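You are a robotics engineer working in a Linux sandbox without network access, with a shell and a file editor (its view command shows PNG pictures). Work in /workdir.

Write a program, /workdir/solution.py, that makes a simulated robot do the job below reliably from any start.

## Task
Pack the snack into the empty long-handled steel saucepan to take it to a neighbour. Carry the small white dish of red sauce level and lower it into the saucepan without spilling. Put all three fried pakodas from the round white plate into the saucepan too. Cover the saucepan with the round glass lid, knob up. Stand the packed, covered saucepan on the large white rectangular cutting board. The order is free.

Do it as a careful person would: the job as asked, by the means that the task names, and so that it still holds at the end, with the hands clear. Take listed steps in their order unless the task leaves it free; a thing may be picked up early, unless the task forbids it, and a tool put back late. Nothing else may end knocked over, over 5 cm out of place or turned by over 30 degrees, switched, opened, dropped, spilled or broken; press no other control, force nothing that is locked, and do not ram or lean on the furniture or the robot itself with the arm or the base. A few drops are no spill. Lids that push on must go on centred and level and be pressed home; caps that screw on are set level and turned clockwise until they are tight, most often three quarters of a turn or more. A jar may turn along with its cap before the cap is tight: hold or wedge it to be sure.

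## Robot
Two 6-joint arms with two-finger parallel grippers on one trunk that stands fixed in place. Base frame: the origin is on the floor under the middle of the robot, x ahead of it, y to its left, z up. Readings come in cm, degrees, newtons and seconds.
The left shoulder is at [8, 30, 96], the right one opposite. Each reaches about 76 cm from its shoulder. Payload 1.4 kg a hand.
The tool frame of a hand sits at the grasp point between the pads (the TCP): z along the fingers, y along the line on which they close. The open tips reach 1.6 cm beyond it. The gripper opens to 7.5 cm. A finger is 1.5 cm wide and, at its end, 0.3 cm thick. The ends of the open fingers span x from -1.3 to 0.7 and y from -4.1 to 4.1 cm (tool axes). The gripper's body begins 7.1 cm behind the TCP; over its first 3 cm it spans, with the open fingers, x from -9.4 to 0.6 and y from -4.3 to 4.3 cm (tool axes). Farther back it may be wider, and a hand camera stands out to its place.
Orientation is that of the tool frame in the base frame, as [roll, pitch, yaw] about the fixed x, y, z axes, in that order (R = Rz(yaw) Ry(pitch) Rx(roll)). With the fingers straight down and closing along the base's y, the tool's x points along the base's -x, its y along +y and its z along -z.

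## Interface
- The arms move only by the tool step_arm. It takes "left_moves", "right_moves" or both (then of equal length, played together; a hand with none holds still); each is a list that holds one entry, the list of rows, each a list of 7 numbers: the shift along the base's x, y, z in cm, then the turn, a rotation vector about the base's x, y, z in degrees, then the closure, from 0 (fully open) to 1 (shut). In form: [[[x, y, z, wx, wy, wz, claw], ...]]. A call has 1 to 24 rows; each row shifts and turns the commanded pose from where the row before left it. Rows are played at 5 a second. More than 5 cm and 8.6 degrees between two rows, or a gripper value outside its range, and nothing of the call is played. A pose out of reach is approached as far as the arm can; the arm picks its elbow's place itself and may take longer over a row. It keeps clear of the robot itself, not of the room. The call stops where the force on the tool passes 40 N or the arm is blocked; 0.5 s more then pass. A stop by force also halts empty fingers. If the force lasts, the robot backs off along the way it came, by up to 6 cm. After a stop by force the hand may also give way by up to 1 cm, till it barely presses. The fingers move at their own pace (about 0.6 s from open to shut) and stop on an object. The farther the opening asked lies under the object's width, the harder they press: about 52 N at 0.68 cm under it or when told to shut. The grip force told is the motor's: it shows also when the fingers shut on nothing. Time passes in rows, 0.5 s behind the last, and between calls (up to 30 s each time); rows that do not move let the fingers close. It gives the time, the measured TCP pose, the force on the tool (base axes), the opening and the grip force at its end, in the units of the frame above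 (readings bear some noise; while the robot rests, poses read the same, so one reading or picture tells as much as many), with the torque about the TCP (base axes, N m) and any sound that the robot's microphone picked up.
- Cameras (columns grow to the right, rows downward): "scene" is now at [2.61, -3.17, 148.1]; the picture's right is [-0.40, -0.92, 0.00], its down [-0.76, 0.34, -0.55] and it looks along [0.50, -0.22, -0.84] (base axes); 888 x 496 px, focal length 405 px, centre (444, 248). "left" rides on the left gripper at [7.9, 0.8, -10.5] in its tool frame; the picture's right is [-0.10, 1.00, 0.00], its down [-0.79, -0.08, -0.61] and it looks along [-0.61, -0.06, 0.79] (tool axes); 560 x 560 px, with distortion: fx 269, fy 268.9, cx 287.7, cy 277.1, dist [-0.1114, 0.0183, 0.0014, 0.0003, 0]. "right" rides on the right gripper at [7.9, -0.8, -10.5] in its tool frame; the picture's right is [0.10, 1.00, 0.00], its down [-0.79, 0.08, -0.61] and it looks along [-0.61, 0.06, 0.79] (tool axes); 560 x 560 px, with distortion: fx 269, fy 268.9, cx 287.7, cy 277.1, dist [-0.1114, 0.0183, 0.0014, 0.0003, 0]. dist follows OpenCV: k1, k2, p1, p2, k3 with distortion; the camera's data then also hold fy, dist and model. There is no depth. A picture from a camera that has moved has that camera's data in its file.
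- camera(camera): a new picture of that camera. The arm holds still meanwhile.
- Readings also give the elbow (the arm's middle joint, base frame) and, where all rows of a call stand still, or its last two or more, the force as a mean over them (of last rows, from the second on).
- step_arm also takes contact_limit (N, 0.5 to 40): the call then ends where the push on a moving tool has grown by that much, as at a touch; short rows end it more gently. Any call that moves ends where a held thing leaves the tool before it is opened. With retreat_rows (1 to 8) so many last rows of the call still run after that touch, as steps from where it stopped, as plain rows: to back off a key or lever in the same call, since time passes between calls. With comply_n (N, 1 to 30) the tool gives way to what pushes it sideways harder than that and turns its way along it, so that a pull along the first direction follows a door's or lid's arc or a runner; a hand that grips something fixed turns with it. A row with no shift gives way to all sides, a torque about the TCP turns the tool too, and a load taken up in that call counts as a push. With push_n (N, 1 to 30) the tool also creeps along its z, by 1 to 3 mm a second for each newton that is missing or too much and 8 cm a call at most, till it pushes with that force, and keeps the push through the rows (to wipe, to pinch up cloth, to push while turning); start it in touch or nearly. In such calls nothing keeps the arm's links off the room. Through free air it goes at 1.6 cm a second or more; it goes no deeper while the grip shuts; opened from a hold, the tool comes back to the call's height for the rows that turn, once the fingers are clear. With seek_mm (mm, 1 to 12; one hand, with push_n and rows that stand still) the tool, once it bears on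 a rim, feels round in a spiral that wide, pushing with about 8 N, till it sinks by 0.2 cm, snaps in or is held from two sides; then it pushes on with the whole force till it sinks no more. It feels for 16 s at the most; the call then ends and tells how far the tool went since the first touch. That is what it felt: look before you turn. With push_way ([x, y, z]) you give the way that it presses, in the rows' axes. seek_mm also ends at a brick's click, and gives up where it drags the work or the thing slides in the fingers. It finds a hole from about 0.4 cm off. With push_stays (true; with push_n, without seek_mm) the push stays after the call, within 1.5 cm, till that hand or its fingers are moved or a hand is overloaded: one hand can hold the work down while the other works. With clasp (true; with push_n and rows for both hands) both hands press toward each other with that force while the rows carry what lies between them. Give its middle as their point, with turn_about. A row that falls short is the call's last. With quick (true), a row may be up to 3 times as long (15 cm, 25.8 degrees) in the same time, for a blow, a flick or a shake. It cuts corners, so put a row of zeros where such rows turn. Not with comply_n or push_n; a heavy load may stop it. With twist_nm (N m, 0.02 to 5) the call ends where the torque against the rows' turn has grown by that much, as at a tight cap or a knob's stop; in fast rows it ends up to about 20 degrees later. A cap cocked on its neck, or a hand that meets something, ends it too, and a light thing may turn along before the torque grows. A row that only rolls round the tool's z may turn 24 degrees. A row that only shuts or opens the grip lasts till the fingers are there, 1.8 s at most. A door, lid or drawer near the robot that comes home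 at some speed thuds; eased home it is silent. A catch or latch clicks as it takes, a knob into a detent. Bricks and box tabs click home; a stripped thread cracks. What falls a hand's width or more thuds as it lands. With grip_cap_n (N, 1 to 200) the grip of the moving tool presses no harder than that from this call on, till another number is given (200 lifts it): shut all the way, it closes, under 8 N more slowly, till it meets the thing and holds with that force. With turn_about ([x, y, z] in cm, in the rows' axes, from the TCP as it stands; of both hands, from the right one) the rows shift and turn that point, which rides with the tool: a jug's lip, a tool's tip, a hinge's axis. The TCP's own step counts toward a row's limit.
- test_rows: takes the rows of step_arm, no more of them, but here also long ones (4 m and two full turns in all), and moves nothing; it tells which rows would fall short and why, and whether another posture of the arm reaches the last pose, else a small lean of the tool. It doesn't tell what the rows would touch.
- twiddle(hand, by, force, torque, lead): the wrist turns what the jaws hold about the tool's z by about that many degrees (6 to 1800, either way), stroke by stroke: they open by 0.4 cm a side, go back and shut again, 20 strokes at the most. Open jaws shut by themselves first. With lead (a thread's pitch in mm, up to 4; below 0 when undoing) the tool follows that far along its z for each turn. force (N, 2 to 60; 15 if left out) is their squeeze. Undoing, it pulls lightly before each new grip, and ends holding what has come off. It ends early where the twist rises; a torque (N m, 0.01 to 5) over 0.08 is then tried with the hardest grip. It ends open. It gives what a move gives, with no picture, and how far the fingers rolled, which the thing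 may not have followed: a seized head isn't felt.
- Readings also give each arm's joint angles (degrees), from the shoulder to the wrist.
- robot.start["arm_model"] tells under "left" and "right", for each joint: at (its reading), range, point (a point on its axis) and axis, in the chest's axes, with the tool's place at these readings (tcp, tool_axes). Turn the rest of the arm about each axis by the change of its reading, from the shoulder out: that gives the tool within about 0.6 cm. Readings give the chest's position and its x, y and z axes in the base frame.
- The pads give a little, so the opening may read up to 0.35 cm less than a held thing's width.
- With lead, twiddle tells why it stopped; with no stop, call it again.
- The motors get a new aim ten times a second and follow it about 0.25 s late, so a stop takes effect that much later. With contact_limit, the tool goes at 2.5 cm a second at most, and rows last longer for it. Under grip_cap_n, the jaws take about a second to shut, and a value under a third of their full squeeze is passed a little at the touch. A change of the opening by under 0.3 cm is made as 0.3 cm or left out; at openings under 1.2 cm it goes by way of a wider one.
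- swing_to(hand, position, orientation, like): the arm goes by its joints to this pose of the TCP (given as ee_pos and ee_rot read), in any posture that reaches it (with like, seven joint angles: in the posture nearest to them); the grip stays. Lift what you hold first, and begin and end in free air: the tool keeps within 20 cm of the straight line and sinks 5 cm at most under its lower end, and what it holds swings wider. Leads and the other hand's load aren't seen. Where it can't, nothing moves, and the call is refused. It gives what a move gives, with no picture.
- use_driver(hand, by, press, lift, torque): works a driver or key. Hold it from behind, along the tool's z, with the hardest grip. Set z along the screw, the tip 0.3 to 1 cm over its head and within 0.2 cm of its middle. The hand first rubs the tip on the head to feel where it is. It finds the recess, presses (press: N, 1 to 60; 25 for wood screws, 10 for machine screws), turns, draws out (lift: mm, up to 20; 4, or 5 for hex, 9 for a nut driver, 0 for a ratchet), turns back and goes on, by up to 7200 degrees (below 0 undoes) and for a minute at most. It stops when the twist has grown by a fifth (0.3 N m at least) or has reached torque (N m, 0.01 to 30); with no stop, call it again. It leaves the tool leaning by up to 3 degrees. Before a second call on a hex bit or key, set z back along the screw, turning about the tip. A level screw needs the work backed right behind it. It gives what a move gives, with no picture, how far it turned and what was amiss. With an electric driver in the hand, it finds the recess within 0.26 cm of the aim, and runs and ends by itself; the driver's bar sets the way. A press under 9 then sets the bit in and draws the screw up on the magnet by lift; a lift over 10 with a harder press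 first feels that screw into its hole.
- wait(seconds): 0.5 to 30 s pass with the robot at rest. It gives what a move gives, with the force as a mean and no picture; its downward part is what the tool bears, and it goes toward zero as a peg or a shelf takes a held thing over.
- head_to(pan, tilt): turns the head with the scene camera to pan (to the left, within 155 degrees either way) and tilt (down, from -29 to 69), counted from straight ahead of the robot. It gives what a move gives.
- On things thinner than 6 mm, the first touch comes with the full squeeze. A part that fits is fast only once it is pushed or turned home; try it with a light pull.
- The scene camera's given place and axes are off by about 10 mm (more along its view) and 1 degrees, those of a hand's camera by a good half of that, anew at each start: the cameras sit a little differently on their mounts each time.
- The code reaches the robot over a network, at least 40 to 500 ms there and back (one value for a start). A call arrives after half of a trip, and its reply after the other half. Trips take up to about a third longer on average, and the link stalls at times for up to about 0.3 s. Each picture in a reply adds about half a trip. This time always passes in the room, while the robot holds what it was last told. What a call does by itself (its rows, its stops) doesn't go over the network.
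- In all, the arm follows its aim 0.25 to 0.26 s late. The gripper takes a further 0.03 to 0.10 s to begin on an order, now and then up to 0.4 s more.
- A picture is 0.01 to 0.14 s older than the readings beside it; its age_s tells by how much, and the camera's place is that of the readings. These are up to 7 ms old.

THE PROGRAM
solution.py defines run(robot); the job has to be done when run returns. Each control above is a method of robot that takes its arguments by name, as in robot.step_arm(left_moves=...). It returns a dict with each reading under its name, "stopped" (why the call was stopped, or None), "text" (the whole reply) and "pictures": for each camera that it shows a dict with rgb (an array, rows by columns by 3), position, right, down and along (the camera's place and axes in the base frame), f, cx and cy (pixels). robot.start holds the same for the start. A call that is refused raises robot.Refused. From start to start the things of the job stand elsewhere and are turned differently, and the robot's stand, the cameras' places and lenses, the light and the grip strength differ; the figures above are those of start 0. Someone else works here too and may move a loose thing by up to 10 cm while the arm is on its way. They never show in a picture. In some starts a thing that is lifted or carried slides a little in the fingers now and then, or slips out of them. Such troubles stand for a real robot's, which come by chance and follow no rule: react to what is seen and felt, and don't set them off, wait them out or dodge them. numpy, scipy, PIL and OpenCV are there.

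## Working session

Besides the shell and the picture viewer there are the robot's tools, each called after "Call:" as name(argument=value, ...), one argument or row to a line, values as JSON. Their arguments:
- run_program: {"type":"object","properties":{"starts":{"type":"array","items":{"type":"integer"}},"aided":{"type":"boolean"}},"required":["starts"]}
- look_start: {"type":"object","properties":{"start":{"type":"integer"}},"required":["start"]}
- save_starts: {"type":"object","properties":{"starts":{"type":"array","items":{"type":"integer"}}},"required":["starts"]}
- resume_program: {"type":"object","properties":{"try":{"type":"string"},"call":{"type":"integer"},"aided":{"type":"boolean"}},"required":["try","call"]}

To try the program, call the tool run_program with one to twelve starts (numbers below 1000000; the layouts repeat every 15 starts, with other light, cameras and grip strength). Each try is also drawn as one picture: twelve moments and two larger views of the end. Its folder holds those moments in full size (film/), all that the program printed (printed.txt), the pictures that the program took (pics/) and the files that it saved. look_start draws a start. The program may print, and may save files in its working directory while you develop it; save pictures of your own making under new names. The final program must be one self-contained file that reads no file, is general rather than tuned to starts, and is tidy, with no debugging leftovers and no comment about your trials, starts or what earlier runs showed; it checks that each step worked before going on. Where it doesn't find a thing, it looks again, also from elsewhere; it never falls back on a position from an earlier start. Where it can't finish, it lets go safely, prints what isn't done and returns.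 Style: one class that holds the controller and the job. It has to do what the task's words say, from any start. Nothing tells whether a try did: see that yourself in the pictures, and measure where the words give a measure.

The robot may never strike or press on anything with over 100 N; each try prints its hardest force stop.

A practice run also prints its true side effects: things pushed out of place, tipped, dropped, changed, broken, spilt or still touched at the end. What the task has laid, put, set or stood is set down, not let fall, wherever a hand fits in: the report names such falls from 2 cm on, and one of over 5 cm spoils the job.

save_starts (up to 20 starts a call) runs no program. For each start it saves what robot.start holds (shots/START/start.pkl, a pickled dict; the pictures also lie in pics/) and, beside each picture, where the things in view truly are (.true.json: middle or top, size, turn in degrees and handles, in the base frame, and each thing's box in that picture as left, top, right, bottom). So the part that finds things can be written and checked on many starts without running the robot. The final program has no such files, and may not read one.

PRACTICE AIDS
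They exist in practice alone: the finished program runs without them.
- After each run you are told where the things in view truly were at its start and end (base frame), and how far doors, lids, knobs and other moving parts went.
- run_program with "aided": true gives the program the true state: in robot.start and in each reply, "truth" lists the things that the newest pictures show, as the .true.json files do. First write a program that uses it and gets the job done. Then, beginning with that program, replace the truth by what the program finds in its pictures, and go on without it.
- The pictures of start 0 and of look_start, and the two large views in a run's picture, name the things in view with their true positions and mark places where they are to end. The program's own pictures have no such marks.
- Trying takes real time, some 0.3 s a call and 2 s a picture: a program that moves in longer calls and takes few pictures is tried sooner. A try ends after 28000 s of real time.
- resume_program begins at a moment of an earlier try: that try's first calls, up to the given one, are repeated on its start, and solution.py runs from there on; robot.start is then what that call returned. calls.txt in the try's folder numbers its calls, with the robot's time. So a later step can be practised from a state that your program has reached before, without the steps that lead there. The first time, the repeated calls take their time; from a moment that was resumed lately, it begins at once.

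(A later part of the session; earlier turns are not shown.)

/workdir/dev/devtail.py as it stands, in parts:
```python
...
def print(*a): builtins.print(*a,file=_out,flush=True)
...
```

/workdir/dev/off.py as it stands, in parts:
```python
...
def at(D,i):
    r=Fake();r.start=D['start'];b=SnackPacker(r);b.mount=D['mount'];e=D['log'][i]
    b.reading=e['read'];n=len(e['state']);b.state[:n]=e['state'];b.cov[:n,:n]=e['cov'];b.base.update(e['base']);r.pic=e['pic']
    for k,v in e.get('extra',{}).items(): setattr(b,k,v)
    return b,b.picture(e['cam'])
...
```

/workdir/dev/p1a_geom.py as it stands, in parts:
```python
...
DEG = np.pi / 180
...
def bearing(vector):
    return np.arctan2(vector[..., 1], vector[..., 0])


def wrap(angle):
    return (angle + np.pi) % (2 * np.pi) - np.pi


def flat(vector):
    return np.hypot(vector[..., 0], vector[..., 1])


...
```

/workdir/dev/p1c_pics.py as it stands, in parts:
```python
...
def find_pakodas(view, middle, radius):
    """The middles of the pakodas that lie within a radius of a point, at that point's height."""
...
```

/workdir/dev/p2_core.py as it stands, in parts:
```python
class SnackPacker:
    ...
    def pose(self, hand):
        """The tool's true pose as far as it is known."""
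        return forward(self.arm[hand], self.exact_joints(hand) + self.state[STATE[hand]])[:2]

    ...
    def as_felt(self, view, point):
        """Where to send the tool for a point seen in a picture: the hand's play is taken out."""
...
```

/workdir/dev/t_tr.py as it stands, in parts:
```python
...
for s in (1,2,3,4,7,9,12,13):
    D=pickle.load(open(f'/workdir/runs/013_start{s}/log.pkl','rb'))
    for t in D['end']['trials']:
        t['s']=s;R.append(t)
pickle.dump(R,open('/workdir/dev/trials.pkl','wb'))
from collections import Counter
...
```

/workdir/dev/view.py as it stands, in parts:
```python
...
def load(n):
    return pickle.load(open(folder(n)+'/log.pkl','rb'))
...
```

```bash
cd /workdir/dev; cat > t_tr2.py <<'E'
exec(open('off.py').read())
R=[]
for s in (1,2,3,4,7,9,12,13):
    D=pickle.load(open(f'/workdir/runs/013_start{s}/log.pkl','rb'))
    for t in D['end']['trials']:
        i=t['p0']+1;b,v=at(D,i);tcp,tool=b.pose('left')
        T=min(t['t0'],key=lambda q:flat(np.array(q['centre'])-t['place']));c=np.array(T['centre'])
        f=find_pakodas(v,t['place'],2.0)
        t['vis']=(b.as_felt(v,f[0])-tcp)@tool if f else np.full(3,np.nan)
        t['nom']=(t['place']-tcp)@tool;t['T']=T;t['s']=s;t['i']=i
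        t['rel']=wrap(2*(T['yaw']*DEG-bearing(tool[:,1])))/2/DEG
        T1=min(t['t1'],key=lambda q:flat(np.array(q['centre'])-c));t['T1']=T1;t['mv']=(np.array(T1['centre'])-c)@tool
        t['tilt']=np.arccos(-tool[2,2])/DEG;t['cz']=b.counter;t['tru']=(c-tcp)@tool
        t['pic']=D['log'][i]['pic']['rgb'][180:360,200:380].copy();t['pic2']=D['log'][i+1]['pic']['rgb'][180:360,200:380].copy()
        R.append(t)
pickle.dump(R,open('trials.pkl','wb'))
print(R[0]['T'])
for t in sorted(R,key=lambda t:t['vis'][0] if np.isfinite(t['vis'][0]) else 9):
    print(f"{t['s']:2d} {t['res']:5s} F{t['force']:.0f} vis{t['vis']} nom{t['nom'][0]:.2f} sz{max(t['T']['size']):.1f} rel{t['rel']:4.0f} t{t['T']['tilt']:3d} g{t['gap']:.2f} mv{t['mv'].round(1)} t{t['T1']['tilt']}".replace('  ',' '))
E
python t_tr2.py
```

```text
{'name': 'pakoda', 'centre': [49.0, 12.3, 88.8], 'size': [3.8, 3.3, 2.3], 'yaw': -90.0, 'tilt': 0, 'foot_top_z': [87.6, 90.0]}
 3 ok  F2 vis[-0.81 -0.1  0.85] nom0.08 sz3.7 rel 22 t 0 g4.88 mv[0. 0. 0.] t0
 2 ok  F5 vis[-0.79 -0.01 0.79] nom-0.60 sz3.8 rel -83 t 0 g2.70 mv[ 0.  0. -0.3] t22
 3 ok  F2 vis[-0.7  0.09 1.09] nom-0.49 sz3.8 rel 34 t 0 g3.42 mv[-0.1 0.3 -0. ] t0
12 ok  F2 vis[-0.69 -0.11 0.97] nom-0.38 sz3.6 rel -51 t125 g2.78 mv[ 0.2 -0.1 0. ] t152
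13 carry F5 vis[-0.63 0.15 0.93] nom-0.71 sz3.7 rel 66 t 0 g2.71 mv[-2.3 0.4 0.5] t20
 1 lift F2 vis[-0.58 0.05 0.61] nom-0.74 sz3.7 rel 60 t 0 g2.74 mv[-0.3 0.1 -0. ] t9
 1 carry F2 vis[-0.55 -0.35 1.03] nom-0.60 sz3.7 rel -55 t 0 g3.33 mv[-0.3 0.6 0.2] t2
 4 ok  F2 vis[-0.53 0.06 0.65] nom-0.63 sz3.8 rel 89 t 0 g2.75 mv[-0.1 0.1 -0.4] t27
 9 ok  F5 vis[-0.51 0.27 0.87] nom-0.29 sz3.6 rel 51 t 0 g2.80 mv[-0.2 0. -0.1] t9
 9 ok  F5 vis[-0.51 -0.  0.66] nom-0.18 sz3.7 rel -46 t 0 g2.88 mv[-0.2 -0.1 -0.5] t23
 1 miss F2 vis[-0.5 -0.43 1.02] nom-0.45 sz3.7 rel -21 t 0 g0.00 mv[-2.9 0.4 -0.1] t0
13 ok  F5 vis[-0.49 -0.02 0.48] nom-0.52 sz3.8 rel -88 t 0 g2.65 mv[-0.3 0.1 -0.5] t25
 9 lift F5 vis[-0.48 -0.05 0.81] nom-0.46 sz3.6 rel 67 t 0 g2.68 mv[-0.1 -0.1 -0.1] t8
13 lift F5 vis[-0.45 -0.19 0.85] nom-0.67 sz3.8 rel -80 t 0 g2.50 mv[-0.8 -0.1 -0.3] t35
 4 ok  F5 vis[-0.45 0.08 0.94] nom-0.47 sz3.7 rel -52 t160 g3.19 mv[-0.2 0.  0. ] t163
 7 miss F5 vis[-0.44 0.07 0.79] nom-0.60 sz3.8 rel -48 t 0 g0.00 mv[-2.3 -0.1 -0.3] t18
 2 ok  F2 vis[-0.44 0.02 0.81] nom-0.54 sz3.7 rel 39 t 68 g2.67 mv[ 0.2 0.4 -0.3] t71
 4 ok  F2 vis[-0.44 -0.39 0.73] nom-0.57 sz3.6 rel -55 t 0 g3.45 mv[0. 0. 0.] t0
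 2 ok  F2 vis[-0.42 -0.05 0.75] nom-0.52 sz3.7 rel -47 t 0 g2.83 mv[-0. -0.1 -0.5] t23
13 ok  F5 vis[-0.42 0.13 0.67] nom-0.90 sz3.8 rel -41 t 8 g3.38 mv[0.2 0. 0.1] t15
 3 ok  F5 vis[-0.42 0.31 0.75] nom-0.39 sz3.6 rel 30 t 0 g3.03 mv[-0.1 -0.2 0. ] t0
 3 ok  F2 vis[-0.41 0.14 0.62] nom-0.56 sz3.7 rel 15 t 0 g3.67 mv[ 0.2 -0.3 -0. ] t1
13 ok  F5 vis[-0.4 -0.2 0.7] nom-0.49 sz3.6 rel -26 t 0 g3.07 mv[ 0.5 -0.1 -0.1] t0
 2 carry F2 vis[-0.4 -0.03 0.7 ] nom-0.62 sz3.7 rel 53 t 0 g2.57 mv[-0.7 -0.6 -0.1] t14
13 lift F5 vis[-0.39 0.03 0.67] nom-0.27 sz3.7 rel 87 t 0 g2.60 mv[-0.7 -0.1 -0. ] t14
12 ok  F2 vis[-0.39 0.28 0.7 ] nom-0.27 sz3.6 rel -21 t146 g3.04 mv[-0.2 -0.3 -0. ] t145
 7 ok  F2 vis[-0.37 0.04 0.5 ] nom-0.45 sz3.6 rel 86 t 0 g2.77 mv[-0.1 0.2 -0.2] t11
 9 ok  F2 vis[-0.37 0.03 0.87] nom-0.28 sz3.8 rel 72 t 0 g2.80 mv[-0.  0.2 -0.2] t15
 4 ok  F5 vis[-0.36 0.16 1.18] nom-0.59 sz3.8 rel -89 t 0 g2.64 mv[ 0.1 -0.3 -0.4] t27
 3 lift F2 vis[-0.34 -0.02 0.75] nom-0.56 sz3.6 rel 17 t 0 g2.99 mv[ 0.3 0.1 -0.1] t1
 9 lift F5 vis[-0.32 0.13 0.56] nom-0.33 sz3.7 rel 47 t 0 g3.36 mv[ 0.1 0.1 -0. ] t3
 1 ok  F5 vis[-0.32 0.09 0.76] nom-0.16 sz3.7 rel 82 t 0 g2.75 mv[-0.3 0.1 -0.3] t28
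 4 carry F2 vis[-0.32 0.12 0.79] nom-0.51 sz3.7 rel -6 t 0 g3.57 mv[0. 0. 0.] t0
 9 ok  F2 vis[-0.25 0.08 0.55] nom-0.26 sz3.7 rel  4 t 0 g3.40 mv[-0.1 -0.2 -0.4] t23
12 ok  F5 vis[-0.24 -0.04 0.77] nom-0.03 sz3.7 rel -63 t 0 g2.59 mv[-0.9 -0.  0. ] t17
 2 miss F5 vis[-0.24 0.08 1.12] nom-0.39 sz3.7 rel  1 t 0 g0.00 mv[-6.5 0.9 1.4] t68
13 ok  F2 vis[-0.22 -0.08 0.61] nom-0.38 sz3.6 rel -40 t 0 g3.00 mv[0.1 0.1 0. ] t1
 7 miss F5 vis[-0.21 0.01 0.5 ] nom-0.52 sz3.6 rel 27 t 0 g0.00 mv[-2.3 -0.5 -0.1] t0
 1 ok  F5 vis[-0.21 0.  0.96] nom-0.03 sz3.6 rel 37 t 0 g2.99 mv[0. 0. 0.] t0
 3 ok  F2 vis[-0.2  0.03 0.82] nom-0.03 sz3.7 rel -75 t 0 g2.75 mv[ 0. -0.4 -0.4] t22
 2 ok  F2 vis[-0.16 0.02 0.89] nom-0.22 sz3.7 rel 58 t 0 g2.70 mv[ 1.4 -0.1 -0.8] t22
 3 ok  F5 vis[-0.16 -0.06 0.55] nom-0.08 sz3.6 rel  6 t 0 g3.42 mv[ 0. -0.2 -0. ] t0
12 lift F2 vis[-0.15 0.09 0.38] nom-0.21 sz3.7 rel -5 t 0 g3.62 mv[0. 0. 0.] t0
12 lift F5 vis[-0.15 0.17 0.56] nom-0.37 sz3.6 rel 42 t146 g3.28 mv[-0.2 -0.1 -0. ] t147
 2 ok  F2 vis[-0.13 0.03 0.49] nom-0.37 sz3.6 rel -87 t 0 g2.81 mv[-0.3 -0.1 0. ] t8
 3 ok  F5 vis[-0.12 0.1  0.95] nom-0.04 sz3.7 rel -48 t 0 g2.82 mv[-1.  0.8 0.2] t15
 9 ok  F5 vis[-0.12 0.29 0.42] nom-0.33 sz3.6 rel  4 t 0 g3.32 mv[ 0.2 0.4 -0.1] t9
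 1 ok  F2 vis[-0.11 0.03 0.79] nom-0.35 sz3.8 rel -48 t 0 g3.28 mv[ 1.1 0.5 -0.1] t5
 2 carry F2 vis[-0.1  0.15 0.78] nom-0.24 sz3.8 rel -60 t 0 g3.10 mv[ 0.1 -0.4 0.1] t2
12 ok  F2 vis[-0.1  0.12 0.66] nom-0.11 sz3.7 rel -70 t 0 g2.66 mv[-0.4 -0.2 -0.3] t23
 2 lift F5 vis[-0.1 -0.07 0.86] nom-0.33 sz3.8 rel -57 t 0 g3.13 mv[ 0.1 -0. -0.1] t6
13 ok  F2 vis[-0.06 0.14 0.59] nom-0.24 sz3.6 rel 65 t 0 g2.75 mv[ 0.1 -0.1 0. ] t2
 3 ok  F5 vis[-0.05 0.11 0.69] nom0.05 sz3.7 rel 37 t 0 g3.25 mv[ 0. -0.1 -0. ] t0
13 ok  F5 vis[-0.04 0.06 0.78] nom-0.21 sz3.7 rel -3 t 0 g3.59 mv[ 0. -0.1 0. ] t0
 4 ok  F2 vis[-0.02 0.11 0.75] nom-0.25 sz3.7 rel 64 t 0 g2.67 mv[ 0.1 -0.5 -0.5] t33
12 ok  F2 vis[-0.02 0.22 0.54] nom-0.23 sz3.6 rel 50 t146 g4.48 mv[-0. -0.1 0. ] t146
 3 ok  F5 vis[-0.02 0.11 0.64] nom0.08 sz3.8 rel -32 t 0 g3.20 mv[ 0.  0.1 -0.2] t8
 4 ok  F2 vis[0.03 0.03 0.9 ] nom0.05 sz3.8 rel -28 t 0 g3.31 mv[ 0.2 -0.1 -0. ] t2
 1 ok  F5 vis[ 0.04 -0.1  0.85] nom-0.20 sz3.8 rel 85 t 0 g2.75 mv[ 0.3 -0.1 -0.3] t20
12 ok  F5 vis[0.05 0.09 0.82] nom0.10 sz3.8 rel -67 t 0 g3.11 mv[0. 0. 0.] t0
 9 ok  F5 vis[0.05 0.06 0.69] nom-0.05 sz3.8 rel 48 t 0 g2.76 mv[-0.2 0.3 -0.3] t24
12 ok  F2 vis[0.05 0.08 0.6 ] nom-0.08 sz3.6 rel -4 t 0 g3.43 mv[ 0.1 0.3 -0. ] t0
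 1 ok  F5 vis[ 0.07 -0.18 1.35] nom-0.01 sz3.6 rel -60 t 0 g2.83 mv[-0.5 0.8 0.1] t18
 4 ok  F2 vis[0.07 0.25 0.62] nom0.11 sz3.6 rel 19 t 0 g3.92 mv[0. 0. 0.] t0
12 ok  F5 vis[0.07 0.23 1.21] nom0.02 sz3.6 rel -11 t 0 g2.39 mv[-0.2 -0.2 -0.4] t70
12 ok  F2 vis[0.07 0.03 0.47] nom-0.19 sz3.8 rel -67 t 0 g2.66 mv[ 0.6 0.3 -0.3] t20
 7 ok  F5 vis[0.07 0.02 0.42] nom-0.62 sz3.8 rel -33 t 14 g3.24 mv[-0.2 -0.3 -0.2] t11
 9 ok  F5 vis[0.1 0.05 0.58] nom0.06 sz3.6 rel -58 t 0 g3.12 mv[ 0.1 0.2 -0. ] t0
 3 ok  F5 vis[0.1 0.05 0.73] nom0.14 sz3.7 rel 71 t 0 g2.69 mv[ 0.2 -0.2 -0.4] t23
 2 ok  F5 vis[ 0.11 -0.2  1.09] nom-0.02 sz3.6 rel -75 t 0 g2.83 mv[ 0.2 0.1 -0.2] t13
 7 lift F2 vis[ 0.14 -0.16 0.27] nom-0.14 sz3.8 rel -56 t 0 g3.16 mv[ 0.1 -0.2 -0. ] t0
12 ok  F5 vis[ 0.15 -0.03 0.87] nom0.15 sz3.7 rel  8 t 0 g3.26 mv[-0.1 0. -0.5] t22
 4 ok  F2 vis[ 0.23 -0.01 0.41] nom0.29 sz3.7 rel -78 t151 g2.70 mv[-0.1 0.  0. ] t154
 1 lift F2 vis[0.23 0.07 0.94] nom0.01 sz3.8 rel 52 t 0 g3.28 mv[0.1 0.1 0. ] t0
 4 ok  F5 vis[ 0.23 -0.01 0.82] nom0.02 sz3.6 rel 67 t 0 g2.84 mv[ 0.1 -0. -0. ] t4
12 ok  F2 vis[0.24 0.06 0.81] nom0.18 sz3.7 rel 75 t 0 g2.70 mv[ 0.2 -0.2 -0.4] t27
13 ok  F2 vis[0.26 0.17 0.53] nom0.06 sz3.7 rel 40 t 0 g3.40 mv[ 0.2 -0.1 -0. ] t0
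 9 ok  F2 vis[0.27 0.13 0.42] nom0.40 sz3.7 rel 29 t 0 g3.28 mv[-0.3 -0.1 0.1] t0
 9 miss F5 vis[0.29 0.01 0.37] nom0.60 sz3.8 rel -23 t 0 g0.00 mv[ 1.8 0.4 -0.9] t13
 4 ok  F5 vis[0.3 0.24 0.78] nom0.52 sz3.6 rel  5 t 0 g3.39 mv[0. 0. 0.] t0
 7 ok  F2 vis[ 0.33 -0.18 0.14] nom-0.40 sz3.7 rel -54 t 14 g3.28 mv[-0.1 0.2 -0. ] t13
 9 ok  F2 vis[0.33 0.11 0.6 ] nom0.06 sz3.7 rel -59 t 0 g3.28 mv[ 0. -0.2 -0. ] t0
13 ok  F2 vis[0.33 0.09 0.33] nom0.36 sz3.6 rel 53 t 0 g2.90 mv[-0. -0.3 -0.2] t12
12 lift F2 vis[0.35 0.04 0.69] nom0.25 sz3.7 rel 18 t 0 g3.52 mv[-0.1 0.2 -0.1] t10
 7 miss F5 vis[0.39 0.17 0.39] nom0.09 sz3.7 rel 47 t 0 g0.00 mv[-3.9 0.7 -0.1] t0
 9 ok  F2 vis[0.41 0.07 0.37] nom0.41 sz3.7 rel 56 t 0 g2.68 mv[-0.1 -0.1 -0.4] t25
13 ok  F2 vis[ 0.41 -0.05 0.29] nom0.31 sz3.7 rel 81 t 0 g2.67 mv[-0.1 -0.2 -0.4] t29
 9 ok  F2 vis[0.42 0.23 0.59] nom0.02 sz3.6 rel -19 t 0 g3.04 mv[-0.3 0.7 0. ] t1
 4 ok  F2 vis[ 0.43 -0.07 0.81] nom0.45 sz3.8 rel -50 t 0 g3.28 mv[0. 0. 0.] t0
 7 ok  F2 vis[0.49 0.02 0.31] nom0.27 sz3.8 rel -64 t 0 g3.12 mv[ 0.1 -0.1 -0. ] t0
 3 miss F5 vis[0.49 0.14 0.5 ] nom0.45 sz3.6 rel 22 t 0 g0.00 mv[ 2.2 0.8 -0.6] t0
 3 ok  F5 vis[0.51 0.05 0.39] nom0.24 sz3.8 rel -69 t 0 g2.64 mv[-0.1 0.1 -0.4] t23
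13 ok  F2 vis[ 0.51 -0.06 0.64] nom0.44 sz3.6 rel -77 t 0 g2.81 mv[ 0.4 -0.1 -0.1] t7
 7 ok  F5 vis[ 0.52 -0.13 0.26] nom0.42 sz3.6 rel -70 t 0 g2.69 mv[-0.3 0. -0.2] t16
 3 lift F5 vis[ 0.52 -0.01 0.58] nom0.33 sz3.8 rel -12 t 0 g3.38 mv[ 0.7 -0.1 -0. ] t2
 4 ok  F5 vis[ 0.53 -0.15 0.41] nom0.56 sz3.7 rel 19 t160 g2.52 mv[ 0.7 -0. -0.4] t136
 2 ok  F2 vis[0.54 0.01 0.56] nom0.14 sz3.8 rel -78 t 3 g2.70 mv[ 0.1 -0. -0.4] t22
13 ok  F5 vis[ 0.55 -0.04 0.45] nom0.38 sz3.6 rel  8 t 0 g3.38 mv[ 0.1 -0.1 -0. ] t0
 7 ok  F5 vis[ 0.57 -0.  -0.04] nom-0.31 sz3.6 rel -57 t 13 g3.04 mv[-0.7 -0.1 0.1] t1
 7 miss F5 vis[0.58 0.12 0.43] nom0.43 sz3.7 rel 22 t 0 g0.00 mv[ 2.2 -0.9 -0.4] t0
 4 ok  F2 vis[0.62 0.12 0.67] nom0.40 sz3.8 rel -64 t 0 g3.13 mv[-0.  0.3 -0. ] t1
13 miss F5 vis[0.63 0.04 0.23] nom0.49 sz3.8 rel -78 t 0 g0.59 mv[ 2.9 -0.1 -1.2] t0
 3 miss F2 vis[0.65 0.04 0.83] nom0.59 sz3.6 rel  6 t 0 g0.02 mv[ 2.1 0.3 -0.3] t0
 4 ok  F2 vis[0.65 0.18 0.87] nom0.38 sz3.8 rel 15 t 0 g3.39 mv[-0.1 1.2 0.1] t1
 2 ok  F5 vis[ 0.67 -0.01 0.48] nom0.44 sz3.6 rel -11 t 0 g3.40 mv[-0.1 -0.1 0. ] t1
 1 ok  F5 vis[ 0.72 -0.09 0.67] nom0.49 sz3.7 rel -87 t 0 g2.92 mv[ 0.5 -0.4 -0. ] t1
 9 ok  F2 vis[0.72 0.06 0.33] nom0.01 sz3.8 rel  5 t 5 g3.64 mv[-0.6 -0.6 -0.1] t11
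 2 miss F2 vis[0.75 0.15 0.93] nom0.45 sz3.6 rel 15 t 0 g0.05 mv[ 3.5 1.1 -0.8] t0
 7 ok  F5 vis[ 0.8 -0.19 0.3 ] nom0.29 sz3.6 rel 47 t 0 g2.77 mv[-0.1 0.3 -0. ] t1
 2 miss F5 vis[ 0.98 -0.12 0.12] nom0.61 sz3.7 rel 54 t 0 g0.00 mv[ 3.  0.8 -1.2] t0
12 ok  F2 vis[ 0.99 -0.07 0.63] nom0.48 sz3.8 rel  0 t 0 g3.70 mv[ 0.1 0.1 -0.1] t1
 2 miss F5 vis[ 1.12 -0.24 0.76] nom0.71 sz3.6 rel -6 t 0 g0.00 mv[ 1.8 0.6 -0.4] t0
```

```bash
cd /workdir; ls; ls dev; wc -l dev/p*.py dev/devtail.py; cat dev/o.sh; cat dev/mk.sh; cat dev/ed.py
```

```text
dev
pics
runs
shots
solution.py
start0
bak1
base.py
devtail.py
devtail_old.txt
e1.py
e10.py
e2.py
e3.py
e4.py
e5.py
e6.py
e7.py
e8.py
e9.py
ed.py
errfit.py
fing.py
kin.py
known_views.pkl
lay.py
mk.sh
o.sh
off.py
old_p1.txt
old_p1_geom.txt
p1a_geom.py
p1c_old.txt
p1c_pics.py
p2_core.py
p3_move.py
p4_look.py
p5_job.py
prof.py
sheet.py
sim.py
sim10.py
t1.py
t2.py
t3.py
t4.py
t5.py
t6.py
t_arm.py
t_clear.py
t_clear2.py
t_crop.py
t_dbg.py
t_grip.py
t_head.py
t_lag.py
t_pak.py
t_prof.py
t_prof2.py
t_sight.py
t_tr.py
t_tr2.py
t_vis.py
trials.pkl
true_poses.pkl
view.py
vis0.py
  327 dev/p1a_geom.py
  223 dev/p1c_pics.py
  319 dev/p2_core.py
  182 dev/p3_move.py
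  119 dev/p4_look.py
  322 dev/p5_job.py
    4 dev/prof.py
   80 dev/devtail.py
 1576 total
#!/bin/bash
# compact view of out.txt: o.sh RUN START
cat /workdir/runs/$(printf %03d $1)_start$2/out.txt | sed 's/ *true / T/; s/ yaw / y/; s/ grip / g/; s/  */ /g; s/\[ /[/g; s/pack_pakodas/pp/; s/bring_pan_near/bpn/; s/move short/ms/; s/check_place/cp/'| cut -c1-${3:-150}
#!/bin/bash
cd /workdir/dev; cat p[0-9]*.py devtail.py "$@" > ../solution.py
def sub(f,a,b,n=1):
    s=open(f).read();assert s.count(a)>=1,(f,a);assert n==0 or s.count(a)==n,(f,a,s.count(a));open(f,'w').write(s.replace(a,b))
def block(f,start,end,new):
    s=open(f).read();i=s.index(start);j=s.index(end,i) if end else len(s);open(f,'w').write(s[:i]+new+s[j:])
G,P,C,M,L,J='p1a_geom.py','p1c_pics.py','p2_core.py','p3_move.py','p4_look.py','p5_job.py'
```

```bash
cd /workdir/dev; cat p1a_geom.py
```

```text
"""Pack the sauce dish and the pakodas into the saucepan, stand it on the board and cover it.

Lengths are in cm and angles in radians unless a name or a comment says otherwise.
"""
from types import SimpleNamespace

import cv2
import numpy as np
from scipy.fft import fft2, ifft2, next_fast_len
from scipy.ndimage import gaussian_filter1d, map_coordinates, maximum_filter
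from scipy.optimize import least_squares
from scipy.spatial.transform import Rotation

HANDS = ("left", "right")
SIDE = {"left": 1, "right": -1}
JOINTS = [0, 1, 3, 4, 5, 6]
UP = np.array([0.0, 0.0, 1.0])
DOWNWARD = np.diag([-1.0, 1.0, -1.0])
DEG = np.pi / 180

# Radius of each round thing's rim and the rim's height over its foot.
RIMS = {"pan": (8.92, 9.55), "dish": (4.27, 2.95), "plate": (9.96, 1.9), "lid": (9.0, 1.0), "board": (13.0, 1.1)}
DISH_INSIDE, SAUCE_RADIUS, SAUCE_DEPTH = 3.86, 3.57, 1.15
COUNTER_HEIGHT = 87.0
BOARD_SIZE = np.array([26.0, 38.0])
PAN_INSIDE, PAN_FLOOR, HANDLE_END, HANDLE_DROP = 8.0, 0.35, 25.5, 0.8
PLATE_FLOOR = 0.6
PAKODA_RADIUS, PAKODA_MIDDLE = 1.7, 1.25
BATTER = 0.12
PAKODA_IN_HAND = np.array([-0.45, 0.0, 0.5])
KNOB_OVER_RIM, LID_ON_PAN = 4.1, 8.6

# How a wall is pinched: its radius at the fingertips, their greatest depth under the rim, the depth
# at which the inner finger bears, and how far the rim stands out over the outer fingertip.
PINCHES = {"dish": SimpleNamespace(radius=3.9, depth=1.0, bearing=0.1, flare=0.18),
           "pan": SimpleNamespace(radius=8.1, depth=4.1, bearing=0.8, flare=0.58)}
# For each grip: the opening and the height of the approach, the squeeze (N), the openings at
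# which the thing counts as held, how far the jaws open to let go, and the way per row of a carry.
GRIPS = {"dish": SimpleNamespace(gap=2.2, height=2.8, force=60, widths=(0.1, 0.9), parting=1.3, pace=1.3, room=1.0),
         "pan": SimpleNamespace(gap=4.0, height=5.7, force=60, widths=(0.4, 1.4), parting=2.6, pace=1.3, room=2.5),
         "lid": SimpleNamespace(gap=7.0, height=3.0, force=60, widths=(3.3, 4.5), parting=2.8, pace=2.0, room=1.0),
         "pakoda": SimpleNamespace(gap=5.4, height=3.5, force=5, widths=(1.9, 4.4), parting=0.8, pace=2.5)}
HOVER, PACKING_DISTANCE = 2.3, 48.0
TURNS = np.arange(-120, 121, 8) * DEG

# Sections through a finger: tool z, tool x of its slanted edge, and its thickness.
FINGER = np.array([[1.6, -0.9, 0.3], [0, -2.4, 0.65], [-1.8, -4.1, 1.3], [-2.8, -5.3, 1.7],
                   [-3.6, -6.6, 2.05], [-4.6, -9.4, 2.45], [-6.4, -9.4, 2.7]])
FINGERTIP, FINGER_LENGTH = np.array([0.7, 0.0, 1.6]), 8.7
# Corners of the left hand's fingers in the tool frame with the jaws shut, and the way each
# moves as they open: the two tips, the two outer heels and the end of the rack.
FINGER_CORNERS = np.array([[0.65, 0.17, 1.6], [0.65, -0.17, 1.6], [0.41, 2.53, -6.6],
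                           [0.73, -2.39, -6.08], [0.64, -3.39, -6.36]])
FINGER_SIDES = np.array([1, -1, 1, -1, 1])

# Layout of the estimated state: joint offsets, the head camera's error, the counter's height,
# the places of the things, and the part of a hand's pose error that is new in every picture.
STATE = {"left": np.arange(0, 6), "right": np.arange(6, 12), "scene": np.arange(12, 18),
         "counter": np.arange(18, 19), "pan": np.arange(19, 21), "dish": np.arange(21, 23),
         "plate": np.arange(23, 25), "lid": np.arange(25, 27), "play": np.arange(27, 33),
         "board": np.arange(33, 36)}
STATE_SIZE = 36
PLAY = np.array([0.15, 0.15, 0.2, 0.5 * DEG, 0.5 * DEG, 0.3 * DEG])


class Setback(Exception):
    """A step went wrong in a way that may be put right by looking again and repeating it."""


def needed(plan, name):
    if plan is None:
        raise Setback(f"there is no way to carry the {name} to its place")
    return plan


# ---------------------------------------------------------------------------- geometry

def grid(*ranges):
    return [part.ravel() for part in np.meshgrid(*ranges, indexing="ij")]


def degrees(first, last, step):
    return np.arange(first, last + step / 2, step) * DEG


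def turn(vectors):
    """Rotation matrices of rotation vectors."""
    vectors = np.asarray(vectors, float)
    if vectors.ndim == 1:
        return cv2.Rodrigues(vectors)[0]
    return Rotation.from_rotvec(vectors.reshape(-1, 3)).as_matrix().reshape(vectors.shape + (3,))


def turns(axes, *angles):
    """Rotation matrices of turns about these axes, each carried along by the turns before it."""
    angles = np.stack(np.broadcast_arrays(*angles), -1)
    return Rotation.from_euler(axes, angles.reshape(-1, 3)).as_matrix().reshape(angles.shape + (3,))


def turn_between(start, end):
    """Rotation vectors, in base axes, that take orientations to others."""
    change = end @ np.swapaxes(start, -1, -2)
    return Rotation.from_matrix(change.reshape(-1, 3, 3)).as_rotvec().reshape(change.shape[:-1])


def nearest_rotation(matrix):
    u, _, vt = np.linalg.svd(np.asarray(matrix, float))
    return u @ vt


def heading(angle):
    return np.stack([np.cos(angle), np.sin(angle), np.zeros(np.shape(angle))], -1)


def bearing(vector):
    return np.arctan2(vector[..., 1], vector[..., 0])


def wrap(angle):
    return (angle + np.pi) % (2 * np.pi) - np.pi


def flat(vector):
    return np.hypot(vector[..., 0], vector[..., 1])


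def length(vector):
    return np.linalg.norm(vector, axis=-1)


def at_height(point, z):
    return np.array([point[0], point[1], z])


def placed(points, position, rot):
    """Points of a body at one pose or at many."""
    return position[..., None, :] + points @ np.swapaxes(rot, -1, -2)


def leaning(azimuth, tilt, roll=0.0):
    """Tool orientation: fingers down, rolled about the vertical, then leaned toward an azimuth."""
    return turns("ZYZ", azimuth, -tilt, roll) @ DOWNWARD


def carried(position, rot, start, end, angle):
    """The tool pose after what it holds has gone from one place to another, turning about the vertical."""
    spin = turns("ZYZ", angle, 0, 0)
    return end + (spin @ (position - start)[..., None])[..., 0], spin @ rot


def between(positions, rots, steps):
    """Poses along paths that run straight from key pose to key pose."""
    if steps == 1 or positions.shape[1] == 1:
        return positions, rots
    shares = np.arange(steps)[:, None] / steps
    inner = positions[:, :-1, None] + shares * np.diff(positions, axis=1)[:, :, None]
    turned = turn(shares * turn_between(rots[:, :-1], rots[:, 1:])[:, :, None]) @ rots[:, :-1, None]
    return (np.hstack([inner.reshape(len(rots), -1, 3), positions[:, -1:]]),
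            np.hstack([turned.reshape(len(rots), -1, 3, 3), rots[:, -1:]]))


def straight_rows(start, end, pace):
    """Rows of shifts and turns (degrees) from one pose to another, slower at both ends."""
    way = np.r_[end[0] - start[0], turn_between(start[1], end[1]) / DEG]
    count = max(length(way[:3]) / pace, length(way[3:]) / min(3.5 * pace, 8.0))
    speeds = np.ones(1) if count < 0.7 else np.r_[0.4, np.ones(int(np.ceil(count - 0.8))), 0.4]
    return list(np.outer(speeds / speeds.sum(), way)) if count > 0.02 else []


def circle(radius, count=72):
    return radius * heading(np.linspace(0, 2 * np.pi, count, endpoint=False))


def pinch_pose(name, rim, azimuth, side, tilt):
    """The tool pose that pinches the left (side 1) or right (-1) wall of a vessel, with the
    fingers flat on the wall and leaning toward an azimuth."""
    pinch = PINCHES[name]
    depth = np.minimum(pinch.depth, FINGER_LENGTH * np.cos(tilt) - 1.4)
    rise, width = depth - pinch.bearing, FINGERTIP[0] - FINGER[0, 1]
    front = np.minimum(rise / np.tan(tilt),
                       width * np.cos(tilt) + (rise - width * np.sin(tilt)) * np.tan(43 * DEG - tilt))
    ahead = np.asarray((rise * np.tan(tilt) - front) / 2)[..., None] * heading(azimuth)
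    rot = turns("ZXY", azimuth, -side * np.arctan(pinch.flare / depth), -tilt) @ DOWNWARD
    tip = rim + pinch.radius * heading(azimuth + side * np.pi / 2) + ahead - np.multiply.outer(depth, UP)
    return tip - rot @ FINGERTIP, rot


# ---------------------------------------------------------------------------- arms

def read_arm(model, chest):
    axes = np.array(model["axis"], float)[JOINTS]
    axes /= length(axes)[:, None]
    points = np.array(model["point"])[JOINTS] + chest
    tcp, tool = np.array(model["tcp"]) + chest, nearest_rotation(np.array(model["tool_axes"]).T)
    wrist = points[5] + axes[5] * ((points[4] - points[5]) @ axes[5])
    return SimpleNamespace(at=np.array(model["at"])[JOINTS] * DEG, limits=np.array(model["range"])[JOINTS] * DEG,
                           points=points, axes=axes, tcp=tcp, tool=tool, wrist=(tcp - wrist) @ tool,
                           links=length(np.diff([*points[1:4], wrist], axis=0)))


def forward(arm, joints):
    """Tool position, tool orientation, Jacobian and the joints' places at these joint angles."""
    rot, shift, axes, points = np.eye(3), np.zeros(3), [], []
    for axis, point, angle in zip(arm.axes, arm.points, joints - arm.at):
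        axes.append(rot @ axis)
        points.append(rot @ point + shift)
        rot = rot @ turn(axis * angle)
        shift = points[-1] - rot @ point
    tcp = rot @ arm.tcp + shift
    return tcp, rot @ arm.tool, np.hstack([np.cross(axes, tcp - np.array(points)), axes]).T, points


def inverse(arm, position, rot, joints):
    """Joint angles nearest to a tool pose, and by how much they miss it."""
    scale = np.array([1, 1, 1, 20, 20, 20.0])
    for _ in range(40):
        tcp, tool, jacobian, _ = forward(arm, joints)
        miss = scale * np.r_[position - tcp, turn_between(tool, rot)]
        if length(miss) < 0.01:
            break
        jacobian = jacobian * scale[:, None]
        step = np.linalg.solve(jacobian.T @ jacobian + np.eye(6), jacobian.T @ miss)
        moved = np.clip(joints + step * min(1, 0.5 / np.abs(step).max()), *arm.limits.T)
        if np.abs(moved - joints).max() < 1e-4:
            break
        joints = moved
    return joints, length(miss)


def posture(arm, position, rot):
    """For tool poses: the distance from shoulder to wrist, and the wrist's pitch, yaw and roll."""
    upper, fore, short = arm.links
    wrist = position - rot @ arm.wrist - arm.points[0]
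    out = heading(bearing(wrist))
    along = rot[..., 2]
    lean = np.arctan2((along * out).sum(-1), -along[..., 2])
    shoulder = arm.points[1] - arm.points[0]
    ahead = flat(wrist) - flat(shoulder) - short * np.sin(lean)
    above = wrist[..., 2] - shoulder[2] + short * np.cos(lean)
    span = np.hypot(ahead, above)
    slope = np.arctan2(above, ahead) - np.arccos(np.clip((fore ** 2 + span ** 2 - upper ** 2) / (2 * fore * span), -1, 1))
    across = out * np.cos(lean)[..., None] + UP * np.sin(lean)[..., None]
    return (span, slope - lean, np.arcsin(np.clip(np.cross(out, along)[..., 2], -1, 1)),
            np.arccos(np.clip(-(rot[..., 0] * across).sum(-1), -1, 1)))


def reach_to_spare(arm, offsets, position, rot):
    """How far tool poses lie inside the range in which the arm moves steadily, with the elbow
    well bent and the wrist off its stops; 5 degrees at the wrist count as a centimetre."""
    upper, fore, _ = arm.links
    span, pitch, yaw, roll = posture(arm, position, rot)
    known_span, known_pitch = posture(arm, arm.tcp, arm.tool)[:2]
    known_bend = np.arccos((known_span ** 2 - upper ** 2 - fore ** 2) / (2 * upper * fore))
    least_bend = max(known_bend - arm.at[2] + offsets[2] + 37 * DEG, 16 * DEG)
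    longest = np.sqrt(upper ** 2 + fore ** 2 + 2 * upper * fore * np.cos(least_bend))
    pitch = pitch - known_pitch + arm.at[3] - offsets[3]
    wrist = np.min([arm.limits[3, 1] - np.abs(pitch), 75 * DEG - np.abs(yaw), arm.limits[5, 1] - 3 * DEG - roll], axis=0)
    return np.min([longest - span, span - 24, wrist / (5 * DEG) - 1], axis=0)


# ---------------------------------------------------------------------------- clearance

def spaced(first, last, spacing):
    return np.linspace(first, last, int(np.ceil(abs(last - first) / spacing)) + 1)


def hand_points(gap, mount, spacing):
    """Points on the outside of the fingers, the gripper's body and its camera, in the tool frame."""
    points = []
    for z in np.r_[spaced(1.6, -4.6, spacing), -6.4]:
        edge, thick = (np.interp(-z, -FINGER[:, 0], FINGER[:, k]) for k in (1, 2))
        for x in spaced(FINGERTIP[0], edge, spacing):
            y = gap / 2 + (thick if z < -4.5 else np.interp(x, [edge, edge / 2], [min(thick, 0.6), thick]))
            points += [[x, y, z], [x, -y, z]]
    points += [[x, y, -7.1] for x in spaced(-9.4, 0.6, spacing) for y in (-4.3, 4.3)]
    points += [[x, y, z] for x, z in ((-9.4, -6.4), (0.6, -7.1), (-1.3, -16)) for y in spaced(-4.3, 4.3, spacing)]
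    points += [[x, 0, -11.5] for x in spaced(-1, 7, spacing)]
    camera = np.stack(grid([-1.3, 0, 1.3], [-1.3, 1.3], [0, -1.3, -2.6]), 1) @ mount.axes + mount.position
    return np.vstack([points, camera])


def fingertip_rise(points, rots, margin):
    """How much higher than usual a hand must be at a pakoda to keep a margin over the floor."""
    return np.maximum(margin - PAKODA_MIDDLE - ((points - PAKODA_IN_HAND) @ rots[:, 2].T).min(axis=0), 0)


def thing_points(name, handle=0.0):
    """Points on the outside of a thing, from the middle of its rim or, for a pakoda, from its own."""
    if name == "pakoda":
        return np.vstack([circle(PAKODA_RADIUS, 12), -PAKODA_MIDDLE * UP])
    radius, height = RIMS[name]
    points = np.vstack([circle(radius, 24), circle(2.3 if name == "dish" else 8.2, 24) - height * UP])
    if name == "pan":
        points = np.vstack([points, np.outer(spaced(11, HANDLE_END, 2), heading(handle)) - 1.5 * UP])
    return points


def upright(middle, radius, top, hollow=-np.inf, end=None):
    """An obstacle that stands on the counter: a disc, a ring, or a bar from its middle to an end."""
    return SimpleNamespace(middle=middle[:2], radius=radius, top=top, hollow=hollow,
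                           run=None if end is None else (end - middle)[:2])


def clearance(points, obstacles, enough=3.5):
    """The least distance of a body's points from the obstacles; negative where they overlap."""
    def radial(x, y):
        x, y = x - float(thing.middle[0]), y - float(thing.middle[1])
        if thing.run is not None:
            run_x, run_y = map(float, thing.run)
            share = np.clip((x * run_x + y * run_y) / (run_x ** 2 + run_y ** 2), 0, 1)
            x, y = x - share * run_x, y - share * run_y
        return np.sqrt(x * x + y * y)

    x, y, z = np.moveaxis(points.reshape(-1, *points.shape[-2:]), 2, 0).astype(np.float32, order="C")
    middle_x, middle_y, lowest = x.mean(axis=1), y.mean(axis=1), z.min(axis=1)
    size = np.sqrt((x - middle_x[:, None]) ** 2 + (y - middle_y[:, None]) ** 2).max(axis=1)
    least = np.full(len(x), enough)
    for thing in obstacles:
        near = np.maximum(radial(middle_x, middle_y) - size - thing.radius, lowest - thing.top) < least
        if near.any():
            away, over = radial(x[near], y[near]), z[near] - float(thing.top)
            aside = np.maximum(thing.hollow - away, away - thing.radius)
            distance = np.sqrt(np.maximum(aside, 0) ** 2 + np.maximum(over, 0) ** 2) + np.minimum(np.maximum(aside, over), 0)
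            least[near] = np.minimum(least[near], distance.min(axis=1))
    return least.reshape(points.shape[:-2])
```

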